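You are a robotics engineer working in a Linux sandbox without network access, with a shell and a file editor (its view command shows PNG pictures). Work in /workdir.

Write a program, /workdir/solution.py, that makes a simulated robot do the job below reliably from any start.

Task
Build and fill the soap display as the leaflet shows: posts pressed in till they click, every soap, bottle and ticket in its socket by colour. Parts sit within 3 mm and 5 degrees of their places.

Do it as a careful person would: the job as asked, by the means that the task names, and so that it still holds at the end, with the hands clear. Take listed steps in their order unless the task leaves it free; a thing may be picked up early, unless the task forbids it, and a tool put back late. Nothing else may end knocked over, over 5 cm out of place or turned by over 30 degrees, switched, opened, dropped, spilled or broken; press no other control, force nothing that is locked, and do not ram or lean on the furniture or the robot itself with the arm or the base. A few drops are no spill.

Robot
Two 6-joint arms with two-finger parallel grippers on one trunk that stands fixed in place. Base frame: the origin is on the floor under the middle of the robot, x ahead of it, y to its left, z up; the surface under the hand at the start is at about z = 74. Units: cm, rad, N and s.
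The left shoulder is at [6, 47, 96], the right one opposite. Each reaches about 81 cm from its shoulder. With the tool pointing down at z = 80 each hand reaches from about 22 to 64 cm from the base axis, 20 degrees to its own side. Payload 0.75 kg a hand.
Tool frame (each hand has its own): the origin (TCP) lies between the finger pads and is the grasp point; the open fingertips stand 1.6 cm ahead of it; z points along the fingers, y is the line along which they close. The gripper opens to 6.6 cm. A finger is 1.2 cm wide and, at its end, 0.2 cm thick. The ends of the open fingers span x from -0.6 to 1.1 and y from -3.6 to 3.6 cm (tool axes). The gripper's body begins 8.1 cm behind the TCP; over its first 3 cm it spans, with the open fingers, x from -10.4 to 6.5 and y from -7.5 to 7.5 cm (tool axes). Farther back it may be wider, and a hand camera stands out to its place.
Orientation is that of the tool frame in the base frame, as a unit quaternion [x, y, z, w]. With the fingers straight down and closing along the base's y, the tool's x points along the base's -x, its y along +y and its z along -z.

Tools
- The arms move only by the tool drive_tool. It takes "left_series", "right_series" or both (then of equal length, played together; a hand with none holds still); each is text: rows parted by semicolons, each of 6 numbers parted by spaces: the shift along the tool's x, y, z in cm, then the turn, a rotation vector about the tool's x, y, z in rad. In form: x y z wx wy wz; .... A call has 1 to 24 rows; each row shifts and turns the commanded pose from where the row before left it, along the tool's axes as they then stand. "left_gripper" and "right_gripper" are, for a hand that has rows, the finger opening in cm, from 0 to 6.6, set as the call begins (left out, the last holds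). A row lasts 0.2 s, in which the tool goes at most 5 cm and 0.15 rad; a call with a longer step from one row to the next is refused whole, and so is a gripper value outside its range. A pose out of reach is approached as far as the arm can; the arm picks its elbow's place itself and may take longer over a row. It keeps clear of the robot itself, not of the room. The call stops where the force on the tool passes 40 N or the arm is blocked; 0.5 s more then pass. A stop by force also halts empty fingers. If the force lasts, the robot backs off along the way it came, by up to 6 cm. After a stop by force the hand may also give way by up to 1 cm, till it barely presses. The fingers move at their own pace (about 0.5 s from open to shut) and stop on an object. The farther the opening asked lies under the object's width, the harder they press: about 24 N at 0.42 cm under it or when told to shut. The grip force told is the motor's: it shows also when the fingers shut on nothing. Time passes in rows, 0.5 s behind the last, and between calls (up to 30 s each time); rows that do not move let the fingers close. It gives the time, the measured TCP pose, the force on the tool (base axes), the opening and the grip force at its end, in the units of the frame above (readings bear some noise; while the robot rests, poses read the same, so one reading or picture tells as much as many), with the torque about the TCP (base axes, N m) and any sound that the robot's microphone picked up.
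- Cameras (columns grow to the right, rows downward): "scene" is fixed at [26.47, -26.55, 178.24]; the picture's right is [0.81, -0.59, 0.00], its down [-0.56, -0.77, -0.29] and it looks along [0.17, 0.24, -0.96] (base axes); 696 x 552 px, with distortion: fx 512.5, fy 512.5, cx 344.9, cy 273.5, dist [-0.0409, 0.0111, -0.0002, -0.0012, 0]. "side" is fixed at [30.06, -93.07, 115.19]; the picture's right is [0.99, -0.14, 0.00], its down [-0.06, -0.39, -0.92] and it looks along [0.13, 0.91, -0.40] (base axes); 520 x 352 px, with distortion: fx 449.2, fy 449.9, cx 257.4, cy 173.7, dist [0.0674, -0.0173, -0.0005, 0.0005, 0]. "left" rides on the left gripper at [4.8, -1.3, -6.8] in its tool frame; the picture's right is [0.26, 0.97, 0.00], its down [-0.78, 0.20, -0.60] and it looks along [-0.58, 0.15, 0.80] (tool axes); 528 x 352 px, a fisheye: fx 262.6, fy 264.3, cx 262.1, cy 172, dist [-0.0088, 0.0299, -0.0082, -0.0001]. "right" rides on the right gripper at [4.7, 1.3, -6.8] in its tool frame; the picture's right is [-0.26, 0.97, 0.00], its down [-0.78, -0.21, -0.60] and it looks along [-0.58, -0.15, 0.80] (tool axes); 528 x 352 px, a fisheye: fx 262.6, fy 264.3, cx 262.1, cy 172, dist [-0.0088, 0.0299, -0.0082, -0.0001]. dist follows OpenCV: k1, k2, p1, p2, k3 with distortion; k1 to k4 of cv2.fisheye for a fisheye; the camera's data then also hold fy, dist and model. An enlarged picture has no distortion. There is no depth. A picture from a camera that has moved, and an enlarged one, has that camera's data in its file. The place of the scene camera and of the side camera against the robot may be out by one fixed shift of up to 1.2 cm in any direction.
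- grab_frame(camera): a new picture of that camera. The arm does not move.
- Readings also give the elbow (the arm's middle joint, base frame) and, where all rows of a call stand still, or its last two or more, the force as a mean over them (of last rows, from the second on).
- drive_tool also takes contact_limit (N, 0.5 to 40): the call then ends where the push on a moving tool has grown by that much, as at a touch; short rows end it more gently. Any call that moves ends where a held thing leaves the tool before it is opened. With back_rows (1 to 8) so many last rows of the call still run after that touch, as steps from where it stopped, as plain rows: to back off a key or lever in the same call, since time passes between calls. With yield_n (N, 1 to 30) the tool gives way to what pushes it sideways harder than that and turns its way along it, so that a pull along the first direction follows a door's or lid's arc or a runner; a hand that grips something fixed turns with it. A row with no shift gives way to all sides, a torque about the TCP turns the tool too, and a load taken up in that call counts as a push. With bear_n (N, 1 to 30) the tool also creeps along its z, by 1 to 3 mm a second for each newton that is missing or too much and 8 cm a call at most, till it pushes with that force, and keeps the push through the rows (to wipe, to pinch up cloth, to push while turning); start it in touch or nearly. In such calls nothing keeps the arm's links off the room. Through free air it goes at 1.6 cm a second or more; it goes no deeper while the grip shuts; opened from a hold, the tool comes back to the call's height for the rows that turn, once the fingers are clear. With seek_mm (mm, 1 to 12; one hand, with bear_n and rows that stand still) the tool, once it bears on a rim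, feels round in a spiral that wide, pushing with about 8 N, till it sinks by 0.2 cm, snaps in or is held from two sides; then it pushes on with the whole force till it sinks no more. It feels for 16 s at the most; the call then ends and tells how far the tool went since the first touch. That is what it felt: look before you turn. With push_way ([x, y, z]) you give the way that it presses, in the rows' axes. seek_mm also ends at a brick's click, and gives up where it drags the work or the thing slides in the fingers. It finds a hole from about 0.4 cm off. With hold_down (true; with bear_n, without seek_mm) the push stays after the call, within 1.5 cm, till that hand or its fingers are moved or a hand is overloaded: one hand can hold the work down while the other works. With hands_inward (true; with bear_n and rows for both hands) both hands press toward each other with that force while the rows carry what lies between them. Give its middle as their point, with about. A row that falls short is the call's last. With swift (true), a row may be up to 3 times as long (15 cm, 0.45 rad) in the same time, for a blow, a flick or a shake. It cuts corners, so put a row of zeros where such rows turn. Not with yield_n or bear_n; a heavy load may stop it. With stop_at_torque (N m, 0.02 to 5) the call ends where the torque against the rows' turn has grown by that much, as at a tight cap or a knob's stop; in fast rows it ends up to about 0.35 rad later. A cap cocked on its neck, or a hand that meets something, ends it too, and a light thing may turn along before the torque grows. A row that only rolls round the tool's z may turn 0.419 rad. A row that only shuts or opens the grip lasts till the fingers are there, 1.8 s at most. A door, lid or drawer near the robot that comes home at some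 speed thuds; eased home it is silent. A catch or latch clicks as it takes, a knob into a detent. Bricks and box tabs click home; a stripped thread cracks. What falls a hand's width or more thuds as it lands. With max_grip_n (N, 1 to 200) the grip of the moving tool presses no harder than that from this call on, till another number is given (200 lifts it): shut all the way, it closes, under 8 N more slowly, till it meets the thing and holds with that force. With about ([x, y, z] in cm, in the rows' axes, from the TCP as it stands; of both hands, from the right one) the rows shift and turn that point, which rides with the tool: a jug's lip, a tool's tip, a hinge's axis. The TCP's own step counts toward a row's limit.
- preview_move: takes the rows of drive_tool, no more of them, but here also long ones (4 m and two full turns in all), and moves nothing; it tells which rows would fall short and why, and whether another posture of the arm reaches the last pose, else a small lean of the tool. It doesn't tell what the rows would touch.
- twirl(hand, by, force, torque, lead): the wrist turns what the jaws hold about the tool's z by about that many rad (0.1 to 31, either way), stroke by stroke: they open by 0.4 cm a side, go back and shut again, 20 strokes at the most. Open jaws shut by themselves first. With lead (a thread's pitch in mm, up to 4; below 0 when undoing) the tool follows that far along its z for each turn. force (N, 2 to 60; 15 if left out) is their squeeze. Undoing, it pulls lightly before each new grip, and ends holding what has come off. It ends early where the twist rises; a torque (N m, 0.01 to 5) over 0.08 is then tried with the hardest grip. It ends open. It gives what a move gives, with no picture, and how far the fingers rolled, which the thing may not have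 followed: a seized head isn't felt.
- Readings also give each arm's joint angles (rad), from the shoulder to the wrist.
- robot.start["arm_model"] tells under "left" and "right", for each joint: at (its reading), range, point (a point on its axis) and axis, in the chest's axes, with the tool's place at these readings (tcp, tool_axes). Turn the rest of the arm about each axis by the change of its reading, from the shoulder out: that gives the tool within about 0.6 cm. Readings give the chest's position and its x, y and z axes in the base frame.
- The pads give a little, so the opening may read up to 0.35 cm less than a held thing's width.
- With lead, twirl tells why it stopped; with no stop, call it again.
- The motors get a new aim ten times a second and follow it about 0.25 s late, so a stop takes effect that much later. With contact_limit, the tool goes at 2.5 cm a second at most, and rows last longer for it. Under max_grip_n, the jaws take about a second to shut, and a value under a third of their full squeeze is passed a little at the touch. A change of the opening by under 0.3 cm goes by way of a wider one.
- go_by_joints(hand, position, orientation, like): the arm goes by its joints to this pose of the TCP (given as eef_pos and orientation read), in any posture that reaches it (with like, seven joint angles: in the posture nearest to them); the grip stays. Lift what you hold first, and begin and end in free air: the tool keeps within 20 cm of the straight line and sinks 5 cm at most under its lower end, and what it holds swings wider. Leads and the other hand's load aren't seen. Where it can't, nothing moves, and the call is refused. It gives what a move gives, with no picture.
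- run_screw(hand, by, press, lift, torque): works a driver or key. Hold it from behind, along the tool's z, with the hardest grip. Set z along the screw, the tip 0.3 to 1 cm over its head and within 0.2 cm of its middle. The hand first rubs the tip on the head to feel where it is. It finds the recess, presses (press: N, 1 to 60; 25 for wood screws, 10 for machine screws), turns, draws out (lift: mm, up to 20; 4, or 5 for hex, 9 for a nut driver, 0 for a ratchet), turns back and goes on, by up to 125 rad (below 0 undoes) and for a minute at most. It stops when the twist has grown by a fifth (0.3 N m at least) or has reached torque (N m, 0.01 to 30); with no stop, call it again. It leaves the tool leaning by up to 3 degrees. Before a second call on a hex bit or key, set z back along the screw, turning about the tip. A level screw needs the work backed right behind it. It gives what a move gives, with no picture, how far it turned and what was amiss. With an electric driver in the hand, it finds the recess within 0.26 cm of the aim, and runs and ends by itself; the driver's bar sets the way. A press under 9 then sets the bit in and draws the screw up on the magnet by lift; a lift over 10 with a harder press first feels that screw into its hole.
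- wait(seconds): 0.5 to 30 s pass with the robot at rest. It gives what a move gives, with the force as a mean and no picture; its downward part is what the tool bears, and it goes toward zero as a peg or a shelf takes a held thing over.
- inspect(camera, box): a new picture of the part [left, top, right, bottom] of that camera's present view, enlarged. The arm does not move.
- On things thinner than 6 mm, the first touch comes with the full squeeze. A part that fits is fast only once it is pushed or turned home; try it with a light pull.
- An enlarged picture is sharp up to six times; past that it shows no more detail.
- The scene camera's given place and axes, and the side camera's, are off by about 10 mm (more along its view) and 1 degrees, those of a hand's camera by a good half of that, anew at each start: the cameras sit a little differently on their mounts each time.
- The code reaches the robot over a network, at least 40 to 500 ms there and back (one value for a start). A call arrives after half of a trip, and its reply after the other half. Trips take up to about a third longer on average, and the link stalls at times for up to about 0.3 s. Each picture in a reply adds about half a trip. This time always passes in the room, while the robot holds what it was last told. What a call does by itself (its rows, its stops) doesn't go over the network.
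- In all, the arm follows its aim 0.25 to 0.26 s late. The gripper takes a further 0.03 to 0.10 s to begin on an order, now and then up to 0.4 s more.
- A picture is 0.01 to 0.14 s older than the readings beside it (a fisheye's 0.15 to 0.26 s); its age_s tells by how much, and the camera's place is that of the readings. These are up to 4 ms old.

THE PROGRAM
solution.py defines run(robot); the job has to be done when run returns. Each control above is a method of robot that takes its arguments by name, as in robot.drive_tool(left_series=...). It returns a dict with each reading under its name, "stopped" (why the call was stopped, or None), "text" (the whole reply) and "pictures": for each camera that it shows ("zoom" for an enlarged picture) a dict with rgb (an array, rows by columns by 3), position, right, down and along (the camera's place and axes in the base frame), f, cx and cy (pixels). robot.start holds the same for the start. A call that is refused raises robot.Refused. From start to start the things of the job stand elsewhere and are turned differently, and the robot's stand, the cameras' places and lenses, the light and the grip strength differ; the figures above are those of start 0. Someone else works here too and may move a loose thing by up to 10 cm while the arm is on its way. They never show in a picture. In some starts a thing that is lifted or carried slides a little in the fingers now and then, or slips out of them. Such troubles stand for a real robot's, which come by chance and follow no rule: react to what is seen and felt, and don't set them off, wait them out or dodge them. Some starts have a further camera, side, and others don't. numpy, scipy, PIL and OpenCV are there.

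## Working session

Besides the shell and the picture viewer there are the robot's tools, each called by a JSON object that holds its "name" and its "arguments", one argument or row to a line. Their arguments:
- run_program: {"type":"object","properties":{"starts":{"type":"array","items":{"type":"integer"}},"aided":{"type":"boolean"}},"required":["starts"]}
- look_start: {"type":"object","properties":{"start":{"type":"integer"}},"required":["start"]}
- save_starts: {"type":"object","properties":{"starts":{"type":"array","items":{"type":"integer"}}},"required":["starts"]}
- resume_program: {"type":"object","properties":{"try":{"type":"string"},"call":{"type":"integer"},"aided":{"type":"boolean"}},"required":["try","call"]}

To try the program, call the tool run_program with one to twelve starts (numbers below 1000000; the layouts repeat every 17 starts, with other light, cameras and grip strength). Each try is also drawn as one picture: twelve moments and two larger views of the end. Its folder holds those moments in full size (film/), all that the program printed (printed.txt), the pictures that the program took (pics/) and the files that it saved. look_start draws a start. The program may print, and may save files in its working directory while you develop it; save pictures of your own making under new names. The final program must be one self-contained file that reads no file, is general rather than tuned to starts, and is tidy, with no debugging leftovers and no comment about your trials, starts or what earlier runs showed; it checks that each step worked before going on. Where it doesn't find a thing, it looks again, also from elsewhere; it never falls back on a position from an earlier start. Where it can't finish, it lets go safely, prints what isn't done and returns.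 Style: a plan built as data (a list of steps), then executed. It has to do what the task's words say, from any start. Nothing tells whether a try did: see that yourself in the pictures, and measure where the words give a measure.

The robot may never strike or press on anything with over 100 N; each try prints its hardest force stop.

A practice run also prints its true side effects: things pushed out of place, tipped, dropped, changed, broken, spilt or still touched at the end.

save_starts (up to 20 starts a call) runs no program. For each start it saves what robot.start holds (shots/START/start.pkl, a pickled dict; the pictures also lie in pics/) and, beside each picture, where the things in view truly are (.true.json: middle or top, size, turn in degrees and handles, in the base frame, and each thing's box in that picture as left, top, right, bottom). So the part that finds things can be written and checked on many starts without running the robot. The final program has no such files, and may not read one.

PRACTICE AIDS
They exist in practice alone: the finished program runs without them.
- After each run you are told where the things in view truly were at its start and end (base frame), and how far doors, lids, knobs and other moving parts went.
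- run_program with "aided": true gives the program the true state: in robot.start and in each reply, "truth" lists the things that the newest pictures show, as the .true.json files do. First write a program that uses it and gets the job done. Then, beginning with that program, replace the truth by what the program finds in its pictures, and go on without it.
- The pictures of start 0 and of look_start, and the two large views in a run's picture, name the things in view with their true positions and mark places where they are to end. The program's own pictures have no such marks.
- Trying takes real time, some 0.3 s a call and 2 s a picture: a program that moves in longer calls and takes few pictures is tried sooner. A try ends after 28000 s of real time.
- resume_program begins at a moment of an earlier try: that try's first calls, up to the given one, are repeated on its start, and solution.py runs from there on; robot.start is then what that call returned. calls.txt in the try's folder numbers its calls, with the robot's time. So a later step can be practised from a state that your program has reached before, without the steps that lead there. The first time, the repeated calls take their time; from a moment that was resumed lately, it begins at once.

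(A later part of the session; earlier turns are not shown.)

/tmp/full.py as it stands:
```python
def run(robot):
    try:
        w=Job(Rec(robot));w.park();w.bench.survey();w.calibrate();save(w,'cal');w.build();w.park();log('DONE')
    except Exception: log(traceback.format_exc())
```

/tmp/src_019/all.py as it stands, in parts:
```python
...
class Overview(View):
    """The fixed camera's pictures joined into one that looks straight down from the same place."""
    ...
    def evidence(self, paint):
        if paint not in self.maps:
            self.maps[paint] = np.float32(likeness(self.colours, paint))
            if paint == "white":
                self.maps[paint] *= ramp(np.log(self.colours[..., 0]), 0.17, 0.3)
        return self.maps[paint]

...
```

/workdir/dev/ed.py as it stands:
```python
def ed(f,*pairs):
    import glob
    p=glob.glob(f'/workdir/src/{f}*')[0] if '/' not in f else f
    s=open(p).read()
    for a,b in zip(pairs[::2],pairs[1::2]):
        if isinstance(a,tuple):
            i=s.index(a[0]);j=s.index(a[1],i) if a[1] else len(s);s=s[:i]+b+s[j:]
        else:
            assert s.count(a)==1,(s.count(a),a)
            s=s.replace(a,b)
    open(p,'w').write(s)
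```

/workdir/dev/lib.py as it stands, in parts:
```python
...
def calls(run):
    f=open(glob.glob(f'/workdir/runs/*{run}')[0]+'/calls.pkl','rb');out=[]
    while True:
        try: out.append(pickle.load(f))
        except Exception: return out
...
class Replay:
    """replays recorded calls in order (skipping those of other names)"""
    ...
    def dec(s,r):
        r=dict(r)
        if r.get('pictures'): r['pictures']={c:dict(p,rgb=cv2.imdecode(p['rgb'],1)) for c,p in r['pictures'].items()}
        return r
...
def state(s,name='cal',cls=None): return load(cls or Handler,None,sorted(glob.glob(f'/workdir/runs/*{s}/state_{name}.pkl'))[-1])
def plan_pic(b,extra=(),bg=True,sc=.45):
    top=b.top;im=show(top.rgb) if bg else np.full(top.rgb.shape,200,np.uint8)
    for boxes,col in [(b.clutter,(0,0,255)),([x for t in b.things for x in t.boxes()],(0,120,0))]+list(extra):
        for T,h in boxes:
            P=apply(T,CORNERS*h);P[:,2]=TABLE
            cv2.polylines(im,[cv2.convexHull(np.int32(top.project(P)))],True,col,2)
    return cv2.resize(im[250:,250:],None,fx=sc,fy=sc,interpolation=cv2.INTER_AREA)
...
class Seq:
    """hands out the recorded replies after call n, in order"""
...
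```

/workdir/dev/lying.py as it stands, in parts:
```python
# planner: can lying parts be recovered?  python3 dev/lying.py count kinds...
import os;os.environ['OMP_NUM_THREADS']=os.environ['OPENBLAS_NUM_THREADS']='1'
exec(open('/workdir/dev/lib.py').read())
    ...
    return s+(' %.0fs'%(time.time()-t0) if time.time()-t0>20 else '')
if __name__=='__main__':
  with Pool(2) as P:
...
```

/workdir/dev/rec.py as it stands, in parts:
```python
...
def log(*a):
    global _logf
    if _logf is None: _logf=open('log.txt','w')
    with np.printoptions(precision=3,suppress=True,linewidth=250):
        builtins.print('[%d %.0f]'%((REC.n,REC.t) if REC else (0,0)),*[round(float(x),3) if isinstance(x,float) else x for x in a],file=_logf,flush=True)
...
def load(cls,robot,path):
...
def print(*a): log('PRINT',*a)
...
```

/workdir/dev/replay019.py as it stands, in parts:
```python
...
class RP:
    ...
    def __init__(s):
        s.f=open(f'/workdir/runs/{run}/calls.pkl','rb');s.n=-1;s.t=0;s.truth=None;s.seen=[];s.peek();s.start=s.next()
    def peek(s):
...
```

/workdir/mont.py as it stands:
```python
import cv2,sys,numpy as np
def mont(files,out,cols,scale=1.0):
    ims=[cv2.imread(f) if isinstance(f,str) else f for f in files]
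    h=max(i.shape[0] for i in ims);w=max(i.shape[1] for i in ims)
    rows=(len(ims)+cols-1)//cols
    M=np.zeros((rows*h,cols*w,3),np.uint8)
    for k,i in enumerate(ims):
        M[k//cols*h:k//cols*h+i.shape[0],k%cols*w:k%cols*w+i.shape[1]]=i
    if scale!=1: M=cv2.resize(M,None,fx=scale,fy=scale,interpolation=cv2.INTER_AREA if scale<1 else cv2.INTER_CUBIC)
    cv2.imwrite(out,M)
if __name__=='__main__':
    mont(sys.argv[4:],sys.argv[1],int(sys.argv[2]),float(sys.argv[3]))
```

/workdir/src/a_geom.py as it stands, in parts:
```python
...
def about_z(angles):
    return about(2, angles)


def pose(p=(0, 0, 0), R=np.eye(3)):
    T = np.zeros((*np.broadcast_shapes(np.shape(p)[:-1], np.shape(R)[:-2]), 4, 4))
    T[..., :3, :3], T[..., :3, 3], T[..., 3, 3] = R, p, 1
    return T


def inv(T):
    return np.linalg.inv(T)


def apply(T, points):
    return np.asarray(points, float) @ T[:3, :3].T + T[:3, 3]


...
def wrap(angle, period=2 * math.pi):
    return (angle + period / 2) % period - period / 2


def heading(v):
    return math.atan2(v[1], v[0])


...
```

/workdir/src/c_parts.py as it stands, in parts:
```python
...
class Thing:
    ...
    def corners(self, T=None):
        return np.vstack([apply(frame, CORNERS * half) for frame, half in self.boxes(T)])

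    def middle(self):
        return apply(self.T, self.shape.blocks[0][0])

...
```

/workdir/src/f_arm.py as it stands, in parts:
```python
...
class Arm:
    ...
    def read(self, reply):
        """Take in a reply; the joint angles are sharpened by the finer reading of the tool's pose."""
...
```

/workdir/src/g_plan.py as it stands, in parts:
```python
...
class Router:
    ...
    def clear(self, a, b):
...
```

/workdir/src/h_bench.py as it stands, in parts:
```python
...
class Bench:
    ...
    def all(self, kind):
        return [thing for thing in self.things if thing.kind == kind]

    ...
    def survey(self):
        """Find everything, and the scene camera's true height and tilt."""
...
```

```bash
cd /workdir; cat > dev/si <<'E'
#!/usr/bin/env python3
# compact story of each try
import sys,glob,re
for d in sorted(glob.glob(f'/workdir/runs/{sys.argv[1]}*')):
    out=[]
    for l in open(d+'/log.txt'):
        h=l.split();n=h[0][1:] if h else ''
        if '=== slide' in l: out.append('>')
        elif '=== carry' in l: out.append(('~' if h[6]=='None' else '')+h[5][:2]);k=len(out)-1;c=0;nm=out[-1]
        elif ' sink ' in l and l[0]=='[': c+=1;out[k]=nm+(str(c) if c>1 else '')
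        elif 'INJECT' in l: out.append('\n   DROP@%s z%.0f'%(n,float(re.findall(r'([\d.]+) *\] up',l)[0])-74))
        elif '  find ' in l:
            m=re.findall(r'\[([^\]]*)\]',l)
            if len(m)>3: p=list(map(float,m[2].split()));out.append('f(%.2f %.0f,%.0f,%.1f u%.1f)'%(max(map(float,m[1].split())),p[0],p[1],p[2]-74,float(m[3].split()[2])) if max(map(float,m[1].split()))>.57 else 'f')
            else: out.append('f?')
        elif 'PRINT' in l and not('slipped' in l and 'DROP' in out[-1]): out.append('{%s %s}'%(n,re.sub(r'Taking stock, as |the ','',l.split('PRINT')[1].strip())[:34]))
        elif 'DONE' in l and l[0]=='[': out.append(l.split('undone:')[1].strip()[:60])
    print('#'+d[-3:],*out)
E
chmod +x dev/si; dev/si 021 | sed 's/\b0\././g'
```

```text
#216 > su 
   DROP@123 z4 f(.80 42,-31,.6 u0.0) su su sh 
   DROP@224 z4 f(.99 31,0,.9 u1.0) sh ~po ~po > ~so > > > > po2 po he 
   DROP@551 z11 f(.84 53,-31,.3 u0.0) > {594 there is no way to bring teal head} {603 there is no way to bring teal head} {610 there is no way to bring teal head} bo 
   DROP@628 z7 bo bo bo so 
   DROP@785 z7 f(.95 59,37,3.3 u1.0) so so so so so ti 
   DROP@1008 z9 f(.96 37,23,3.1 u1.0) ti ti 
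   DROP@1104 z8 f(.92 54,23,.2 u0.0) ~ti ti ti ti ti f(.89 53,-30,.3 u0.0) [('teal', 'header')]
#217 f f f f f f f f f f f f f f f f f f f f f f f f {297 The pink ticket is nowhere to be s} f f f f f f f f f f f f f f f f f f f f f {487 The yellow ticket is nowhere to be} f f f f f f f f f f f f f f f f f f f f {656 The green ticket is nowhere to be } f f f f f f f f f f f f f f f f f f {817 The blue ticket is nowhere to be s} f f f f f f f f f f f f f f f f f {968 The purple ticket is nowhere to be} > su ~su 
   DROP@1036 z6 f f f f f f f f f f f f f f f f f f f f f {1245 The pink ticket is nowhere to be s} f f f f f f f f f f f f f f f f f f f f {1422 The yellow ticket is nowhere to be} f f f f f f f f f f f f f f f f f f f f {1592 The green ticket is nowhere to be } f f f f f f f f f f f f f f f f f {1746 The blue ticket is nowhere to be s} f f f f f f f f f f f f f f f f f {1909 The purple ticket is nowhere to be} f(.80 52,-32,.6 u0.0) ~su su sh ~po ~po > > > > > > > po2 po he
#218 su ~su 
   DROP@141 z5 f(.86 32,-45,.6 u-.0) ~su su sh 
   DROP@235 z13 f(.87 37,-6,2.2 u0.9) sh > ~po 
   DROP@324 z4 f(.77 37,-32,.7 u0.0) ~po po po he bo 
   DROP@509 z10 f(.83 42,34,3.3 u1.0) bo bo bo bo so 
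   DROP@708 z24 f(.88 55,25,1.3 u0.0) so so so so so ti ti 
   DROP@954 z17 f(.87 42,36,1.7 u-.0) ~ti ti ti 
   DROP@1056 z16 f(.92 34,2,.3 u0.0) ~ti ti ti ti []
#219 ~sh 
   DROP@104 z4 f(.99 39,-11,.9 u1.0) ~sh > su su 
   DROP@213 z5 f(.77 39,-45,.6 u-.0) su sh2 > ~po > > > po po {481 fingers did not close on white pos} f(.90 48,-29,.7 u-.0) po he3 bo 
   DROP@629 z14 f(.77 33,35,3.3 u1.0) bo bo bo bo so 
   DROP@825 z15 f(.80 64,25,1.8 u0.0) ~so ~so so so so so so ti ti 
   DROP@1129 z10 f(.74 56,8,.2 u0.0) ~ti ti ti 
   DROP@1242 z6 f(.72 48,12,1.7 u0.0) f f ~ti ti2 ti ti []
#220 su2 su sh ~so 
   DROP@231 z24 f(.93 56,21,1.3 u0.0) f(.95 61,16,1.3 u0.0) ~po > > > > > po 
   DROP@391 z5 f(.82 32,-36,.7 u-.0) po po he bo bo 
   DROP@579 z10 f(.70 30,23,1.6 u0.0) f f f bo bo bo2 so so ~so so {862 green soap has slipped out of fing} f(.93 47,25,1.3 u0.0) so so so ti 
   DROP@1009 z8 f(.90 34,12,1.6 u0.0) ~ti ti ti 
   DROP@1115 z6 f(.86 46,16,.3 u0.0) ~ti ti ti2 ti ti []
#221 > su su sh > po {271 there is no way to bring white pos} {281 there is no way to bring white pos} {288 there is no way to bring white pos} ~so > > po he bo bo 
   DROP@496 z13 f f f f f f f f f f f f f f f f f f f f f f f f {719 The white bottle is nowhere to be } bo bo so so 
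   DROP@844 z20 f f f f f f f f f f f f f f f {1027 The white bottle is nowhere to be } f(.96 31,23,3.3 u1.0) so so so2 so ti5 ti ti 
   DROP@1328 z8 f f f f f f f f f f f f f f f {1518 The white bottle is nowhere to be } f(.87 42,14,1.6 u0.0) ~ti ti2 ti 
   DROP@1613 z8 f f f f f f f f f f f f f f f f {1803 The white bottle is nowhere to be } f(.93 29,4,.2 u0.0) ~ti ti ti
#222 > su su sh ~po > > > po po he2 bo2 
   DROP@449 z7 bo bo bo ~so 
   DROP@622 z9 f(.79 54,18,2.0 u-.0) ~so so so so so2 ~so so ti 
   DROP@925 z8 f(.91 44,7,.2 u0.0) ~ti ti ti 
   DROP@1031 z10 f(.91 59,10,.2 u0.0) {1061 there is no way to bring yellow ti} ti ti ti {1182 there is no way to bring yellow ti} {1217 there is no way to bring yellow ti} [('yellow', 'ticket')]
#223 > su ~su su sh 
   DROP@232 z15 f(.92 37,3,3.2 u1.0) sh > ~po > ~po po po he bo 
   DROP@515 z11 f(.62 28,40,1.6 u0.0) f f f bo bo bo bo so 
   DROP@737 z8 f(.96 58,36,3.3 u1.0) so so {811 yellow soap has slipped out of fin} f(.86 39,28,3.3 u1.0) so4 so so so ti 
   DROP@1017 z17 f(.90 35,23,3.1 u1.0) ti ti 
   DROP@1096 z9 f(.91 53,23,.2 u0.0) ~ti ti ti ti ti3 []
#224 > su 
   DROP@120 z4 f(.74 49,-40,.6 u-.0) su su sh 
   DROP@229 z5 f(.99 33,-3,.9 u1.0) sh > ~po po ~po po he bo bo 
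   DROP@541 z7 bo bo so 
   DROP@662 z13 f f f f f f f f f f f f f f f {843 The pink soap is nowhere to be see} so so so ~so so ti ti ti 
   DROP@1098 z7 f f f f f f f f f f f f f f f {1269 The pink soap is nowhere to be see} f(.84 38,19,3.0 u1.0) ti ti ti f f f f f f f f f f f f f f f {1570 The pink soap is nowhere to be see} [('pink', 'soap')]
#225 > > su 
   DROP@136 z5 f(.87 44,-40,.6 u-.0) su {168 fingers did not close on wood supp} f(.81 52,-39,.6 u-.0) su ~su su4 sh 
   DROP@336 z13 f(.99 35,-7,.9 u1.0) sh > ~po > po po he bo bo bo bo 
   DROP@696 z9 f(.88 56,27,3.3 u1.0) bo so so so ~so so 
   DROP@907 z7 f(.98 50,29,3.3 u1.0) so so ti ti 
   DROP@1056 z17 f(.93 43,18,1.7 u0.0) ~ti ti ti 
   DROP@1162 z14 f(.91 30,2,1.7 u1.0) ti ti ~ti ti {1329 purple ticket does not seem to sit} []
#226 > su su sh > > po3 po he bo bo2 
   DROP@437 z8 f(.74 37,-2,4.0 u-.0) f(.64 28,6,2.1 u0.2) f f f bo bo bo bo so 
   DROP@715 z7 f(.90 51,25,3.3 u1.0) so so ~so so so so ti 
   DROP@966 z21 f(.87 31,22,.2 u0.0) ~ti ti ti 
   DROP@1087 z17 f(.92 47,24,-.2 u-.0) {1138 there is no way to bring yellow ti} ti2 ti5 ~ti ti {1354 there is no way to bring yellow ti} {1393 there is no way to bring yellow ti} [('yellow', 'ticket')]
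#228 f f f f f f f f f f f f f f f f f f f f f f f f {305 The pink ticket is nowhere to be s} f f f f f f f f f f f f f f f f f f f f f f {490 The yellow ticket is nowhere to be} f f f f f f f f f f f f f f f f f f f f f f f {687 The green ticket is nowhere to be } f f f f f f f f f f f f f f f f f {834 The blue ticket is nowhere to be s} f f f f f f f f f f f f f f f f f f {1000 The purple ticket is nowhere to be} > ~su su su sh 
   DROP@1130 z16 f f f f f f f f f f f f f f f f f f f f f f f f f f {1390 The pink ticket is nowhere to be s} f f f f f f f f f f f f f f f f f f f f f f {1595 The yellow ticket is nowhere to be} f f f f f f f f f f f f f f f f f f f f f f {1801 The green ticket is nowhere to be } f f f f f f f f f f f f f f f f {1957 The blue ticket is nowhere to be s} f f f f f f f f f f f f f f f f f {2127 The purple ticket is nowhere to be} f(.96 34,6,3.2 u1.0) sh ~so >
```

```bash
cd /workdir; cat > /tmp/t.py <<'E'
exec(open('/workdir/dev/lib.py').read())
ims=[]
for s in ('021_start217','021_start228'):
    w=state(s);ims.append(plan_pic(w.bench,sc=.58));print(w.bench.all('rack')[0].middle(),w.bench.top.grey)
cv2.imwrite('v/a.png',np.hstack(ims))
E
python3 /tmp/t.py
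```

```text
[ 63.544 -26.539  74.7  ] [119. 121. 129.]
[ 58.656 -22.358  74.7  ] [113. 123. 125.]
```

View /workdir/v/a.png

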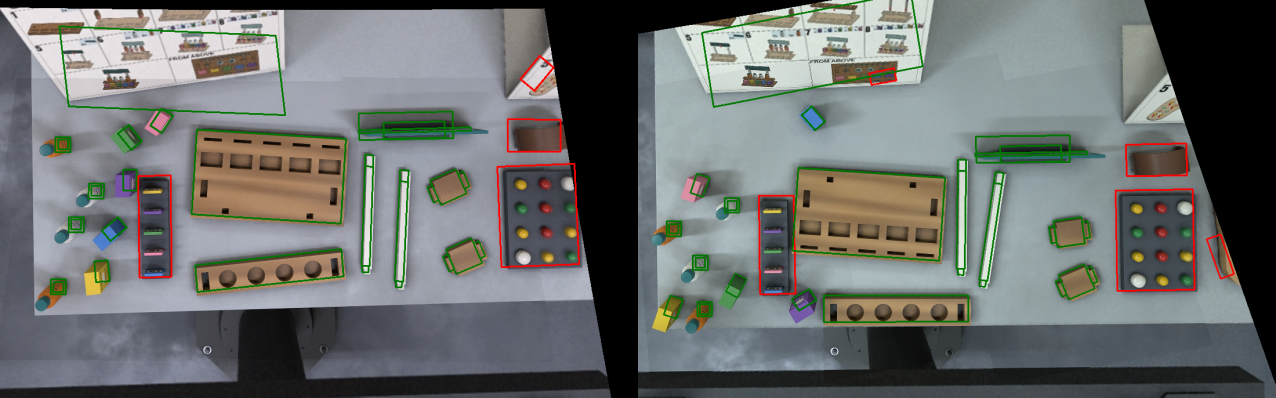

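```bash
cd /workdir && cat > dev/survey.py <<'E'
# regression test of the survey on all recorded starts: python3 dev/survey.py [pattern]
import os;os.environ['OMP_NUM_THREADS']=os.environ['OPENBLAS_NUM_THREADS']='1'
exec(open('/workdir/dev/lib.py').read())
from multiprocessing import Pool
LOG=[]
def log(*a): LOG.append(a)
def bench_of(run):
    r=Seq(run,0);r.start=Replay.dec(None,pickle.load(open(f'/workdir/runs/{run}/calls.pkl','rb'))[2]);return Bench(r)
_match=Overview.match
def match(s,thing,*a,**k):
    f=_match(s,thing,*a,**k);SC.append((thing.kind,thing.paint,[x[0] for x in f]+[0,0]));return f
Overview.match=match;SC=[]
def one(run):
    SC.clear();LOG.clear()
    try: b=bench_of(run);b.survey()
    except Exception as e: return run,None,repr(e),None
    cv2.imwrite(f'/workdir/v/sv_{run}.jpg',plan_pic(b,sc=.4)[:260,:400])
    return run,list(SC),[(t.kind,t.paint,t.T) for t in b.things],(list(map(repr,b.missing)),[l[2] for l in LOG if l[0]=='ends'],b.clutter)
if __name__=='__main__':
    runs={d.split('start')[1]:os.path.basename(d) for d in sorted(glob.glob('/workdir/runs/%s'%(sys.argv[1:] or ['*'])[0])) if int(os.path.basename(d)[:3])>=15}
    with Pool(2) as P: R=P.map(one,list(runs.values()),1)
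    pickle.dump(R,open('/tmp/survey.pkl','wb'));print(len(R),'starts')
    for run,sc,th,x in R:
        if not sc or x[0]: print(run,th if not sc else x[0])
    for key in dict.fromkeys((k,p) for k,p,_ in R[0][1]):
        S=[([s[0] for k,p,s in sc if (k,p)==key][-1],[s[1] for k,p,s in sc if (k,p)==key][-1],run[-3:]) for run,sc,*_ in R if sc]
        print('%-7s %-7s'%key,'low',['%.2f/%s'%(a,r) for a,b,r in sorted(S)[:3]],'margin',['%.2f/%s'%(a-b,r) for a,b,r in sorted(S,key=lambda s:s[0]-s[1])[:3]])
    for i in range(3): print('ends',sorted((round(abs(x[1][i][0]-x[1][i][1]),2),run[-3:]) for run,sc,th,x in R if sc)[:5])
E
time timeout 570 python3 dev/survey.py | tr -d "'[],"
```

```text
46 starts
018_start170 EOFError(Ran out of input)
018_start171 EOFError(Ran out of input)
021_start217 pink ticket yellow ticket green ticket blue ticket purple ticket
021_start228 pink ticket yellow ticket green ticket blue ticket purple ticketTraceback (most recent call last):
  File "/workdir/dev/survey.py", line 25, in <module>
    for key in dict.fromkeys((k,p) for k,p,_ in R[0][1]):
                                                ~~~~^^^
TypeError: 'NoneType' object is not iterable

real	4m25.400s
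user	8m36.321s
sys	0m2.322s
```

```bash
cd /workdir && python3 - <<'E'
exec(open('dev/ed.py').read())
ed('/workdir/dev/survey.py',"[:3])>=15}","[:3])>=15 and '018_' not in d}","in R[0][1]):","in R[-1][1]):","    with Pool(2) as P: R=P.map(one,list(runs.values()),1)\n","    with Pool(2) as P: R=P.map(one,list(runs.values()),1) if runs else pickle.load(open('/tmp/survey.pkl','rb'))\n")
E
python3 dev/survey.py none | tr -d "'[]," | sed 's/\b0\././g'; cat > /tmp/t.py <<'E'
exec(open('/workdir/dev/lib.py').read())
ims=[]
for s in ('021_start217','021_start228','021_start220'):
    w=state(s);ims.append(cv2.resize(w.bench.top.evidence('dark')[350:880,300:1150]*255,None,fx=.5,fy=.5,interpolation=cv2.INTER_AREA))
cv2.imwrite('v/a.png',np.hstack(ims))
E
python3 /tmp/t.py
```

```text
46 starts
018_start170 EOFError(Ran out of input)
018_start171 EOFError(Ran out of input)
021_start217 pink ticket yellow ticket green ticket blue ticket purple ticket
021_start228 pink ticket yellow ticket green ticket blue ticket purple ticket
leaflet white   low .42/186 .42/228 .44/217 margin .01/174 .01/206 .02/199
base    wood    low .91/199 .92/223 .92/194 margin .43/198 .44/215 .47/208
shelf   wood    low .88/202 .89/188 .89/209 margin .05/216 .17/200 .38/174
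header  teal    low .39/217 .40/186 .44/178 margin .22/217 .25/186 .29/228
support wood    low .88/186 .88/180 .88/217 margin .15/223 .16/203 .19/208
soap    pink    low .59/199 .82/177 .85/194 margin .43/199 .63/222 .65/203
soap    yellow  low .69/177 .74/214 .75/200 margin .28/198 .34/215 .49/186
soap    green   low .69/199 .81/217 .82/194 margin .54/199 .58/228 .60/179
soap    blue    low .78/214 .78/204 .79/208 margin .19/179 .21/196 .53/178
soap    purple  low .78/206 .79/210 .79/223 margin .08/217 .23/200 .51/179
bottle  orange  low .48/216 .51/200 .52/204 margin .02/225 .02/186 .03/199
bottle  white   low .28/208 .31/192 .40/206 margin .28/208 .31/192 .40/206
post    white   low .40/219 .48/222 .48/180 margin .06/224 .06/219 .06/176
rack    dark    low .60/228 .66/194 .66/178 margin .00/228 .01/217 .01/186
ticket  pink    low .00/217 .00/228 .56/187 margin .00/217 .00/228 .56/187
ticket  yellow  low .00/217 .00/228 .39/192 margin .00/217 .00/228 .39/192
ticket  green   low .00/217 .00/228 .50/174 margin .00/217 .00/228 .50/174
ticket  blue    low .00/217 .00/228 .48/186 margin .00/217 .00/228 .48/186
ticket  purple  low .00/217 .00/228 .48/178 margin .00/217 .00/228 .48/178
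ends (.4 196) (.44 178) (.45 204) (.48 192) (.48 206)
ends (.03 217) (.06 186) (.06 222) (.07 178) (.08 225)
ends (.06 199) (.07 210) (.08 188) (.08 202) (.08 218)[ WARN:0@0.826] global loadsave.cpp:1063 imwrite_ Unsupported depth image for selected encoder is fallbacked to CV_8U.
```

View /workdir/v/a.png

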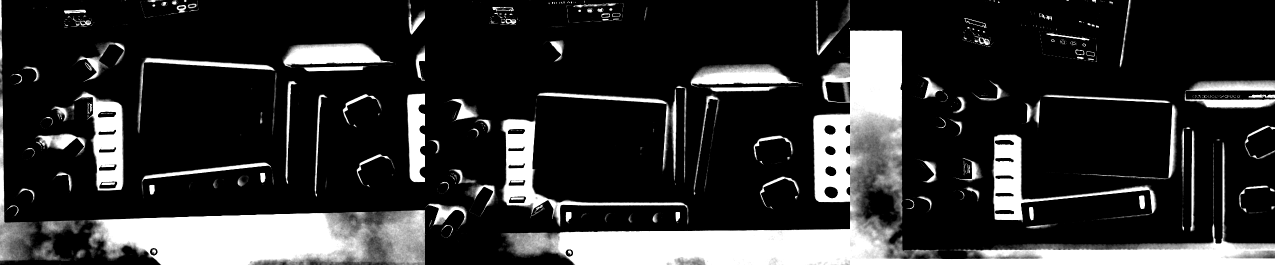

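```bash
cd /workdir && cat > /tmp/t3.py <<'E'
exec(open('/workdir/dev/lib.py').read())
R=pickle.load(open('/tmp/survey.pkl','rb'));rows=[]
for run,sc,th,x in R:
    if not sc: continue
    H=[T for k,p,T in th if k=='header'][0];L=th[0][2];K=[T for k,p,T in th if k=='rack'][0]
    c=Thing('leaflet',0,L).corners();Hh=pose([*H[:2,3],74],about_z(wrap(heading(H[:3,0])+math.pi/2,math.pi)))
    rows.append((run[-3:],np.r_[apply(inv(Hh),L[:3,3]),np.degrees(wrap(heading(L[:3,0])-heading(H[:3,0]),math.pi)),np.degrees(np.arccos(L[2,2])),apply(inv(Hh),K[:3,3])[:2]]))
M=np.median([r for _,r in rows],0);print(M)
for n,r in rows:
    if (np.abs(r-M)>[1.5,2.5,2,3,6,1,1]).any(): print(n,(r-M).round(1))
E
python3 /tmp/t3.py; python3 mont.py v/a.png 3 1 v/sv_*{186,217,228,174,199,206}.jpg
```

```text
[ 11.131  46.342   1.119  -0.108  30.187 -17.535  50.599]
177 [ 2.1 -4.   0.2  1.3  0.6  0.4  0. ]
179 [-0.7 -4.3 -0.1 12.7  1.6  0.4 -0.4]
186 [ -4.6   0.5   1.2 -16.6  -1.   -0.3   0. ]
172 [ -1.1 -10.4   0.4  13.3   1.2  -0.1  -0.3]
173 [ 1.7  4.2 -0.4 -4.2  0.3  0.1  0.1]
174 [ 1.7  0.4 -1.1  2.3 -1.5  0.  -0.4]
175 [ 3.5 -2.2  0.2 -0.2  0.8 -0.  -0.4]
176 [1.2 1.7 0.  5.  0.  0.  0. ]
178 [ -0.2   2.1   0.1 -10.9   0.3   0.    0.1]
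180 [-3.2  1.9  0.6  2.4 -0.9 -0.1 -0.1]
184 [-3.9 -3.3 -0.5  3.4 -0.6 -0.   0.2]
187 [ 0.5  2.  -0.1  6.5 -2.2 -0.   0. ]
188 [-1.6  3.4  0.  -0.2  0.6 -0.1  0.7]
190 [ 1.6  4.3 -1.2 -4.9 -1.9 -0.  -0. ]
192 [ 3.6 -2.3  0.3 -0.4  0.2  0.  -0.6]
194 [ 2.3 -3.7 -0.9  1.7 -1.4  0.4  0.1]
196 [-0.2 -4.   0.5 12.5 -0.5  0.2  0.1]
199 [-5.8 -2.7 -0.3 -2.9  0.5 -0.  -0. ]
200 [-1.3 -0.3 -0.2  7.2  1.2 -0.1 -0.1]
201 [-4.7 -3.6  0.2  6.2 -0.9 -0.   0.1]
202 [ 1.3 -5.4 -0.  -5.6  0.2 -0.  -0. ]
203 [-1.5  0.  -0.1 -7.7  0.7 -0.  -0.4]
204 [ 0.9  2.1 -1.3  8.1 -2.2 -0.   0.2]
205 [-1.8  2.1  1.3 -0.2 -0.7  0.1  0.1]
206 [ -1.  -10.1  -0.5  12.7  -1.2  -0.1  -0.4]
208 [ 1.7  0.4 -1.6  1.9  1.1  0.  -0.3]
209 [ 3.6 -2.   0.2  0.   0.9  0.   0. ]
210 [1.  1.5 0.1 6.1 0.  0.1 0. ]
212 [ -0.6   2.2   0.1 -10.8   1.1  -0.1   0.2]
214 [-3.5  1.8  0.7 -1.   0.2 -0.1 -0.4]
216 [-3.6 -2.2  0.2 -0.5  0.5 -0.   0.1]
217 [ -6.4  -0.3  -0.6  -3.5   1.1  18.4 -49. ]
218 [-4.3 -3.5 -1.   4.2 -1.1 -0.1 -0.2]
219 [ 0.2 -5.3  0.9 -0.2 -1.7 -0.   0.1]
220 [-1.6 -0.   0.2 -7.9  0.3  0.   0. ]
221 [ 0.8  2.2 -0.3  7.5 -1.5 -0.  -0.4]
222 [-1.2  2.8 -0.8 -0.2 -1.5  0.  -0.5]
223 [ -1.8 -10.3  -0.4   9.6  -1.6   0.   -0.2]
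224 [ 1.5  4.1 -0.4 -1.8 -0.3  0.   0.1]
225 [ 1.6  0.1 -0.6  1.8 -1.4  0.  -0.4]
226 [ 3.7 -2.  -0.1 -0.1  1.1  0.   0.1]
228 [ 17.5  -2.5   0.9  10.2  -0.6  18.5 -49. ]
```

View /workdir/v/a.png

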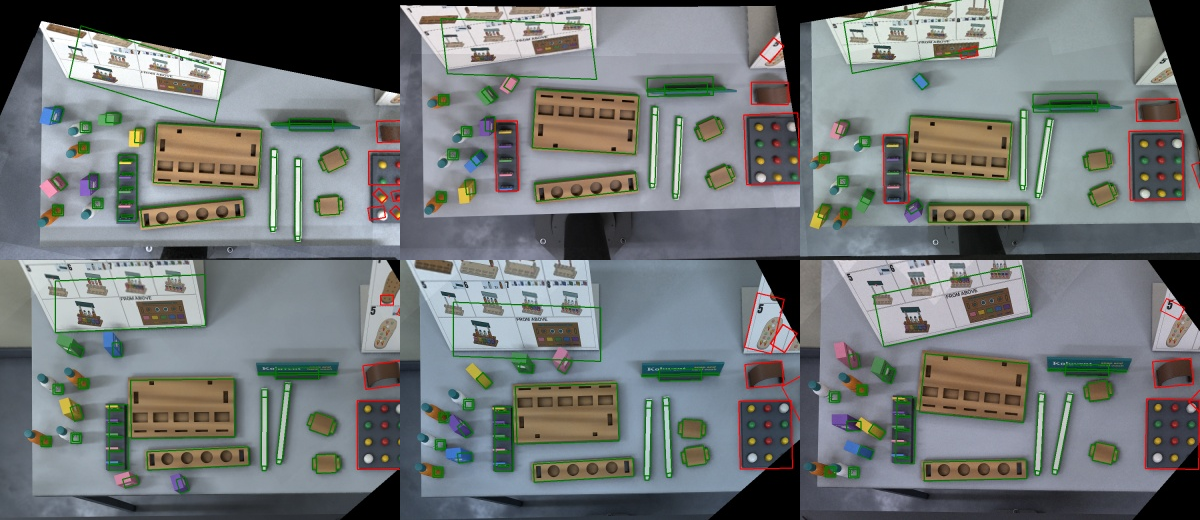

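```bash
cd /workdir && ls && wc -l src/* && cat build.sh && cat dev/full.py
```

```text
bench
build.sh
dev
mont.py
pics
runs
shots
solution.py
src
start0
v
   149 src/a_geom.py
   116 src/b_kin.py
   131 src/c_parts.py
   285 src/d_vision.py
   106 src/e_survey.py
   171 src/f_arm.py
   183 src/g_plan.py
   245 src/h_bench.py
   327 src/i_planner.py
   104 src/j_work.py
   204 src/k_watch.py
   199 src/l_handle.py
   110 src/m_job.py
  2330 total
#!/bin/bash
cd /workdir; cat src/*.py dev/rec.py ${1:-/tmp/e.py} > solution.py; python3 -c "import ast;ast.parse(open('solution.py').read())"
def run(robot):
    w=Job(Rec(robot))
    def go(): w.prepare();save(w,'cal');w.build()
    finish(w,go)
```

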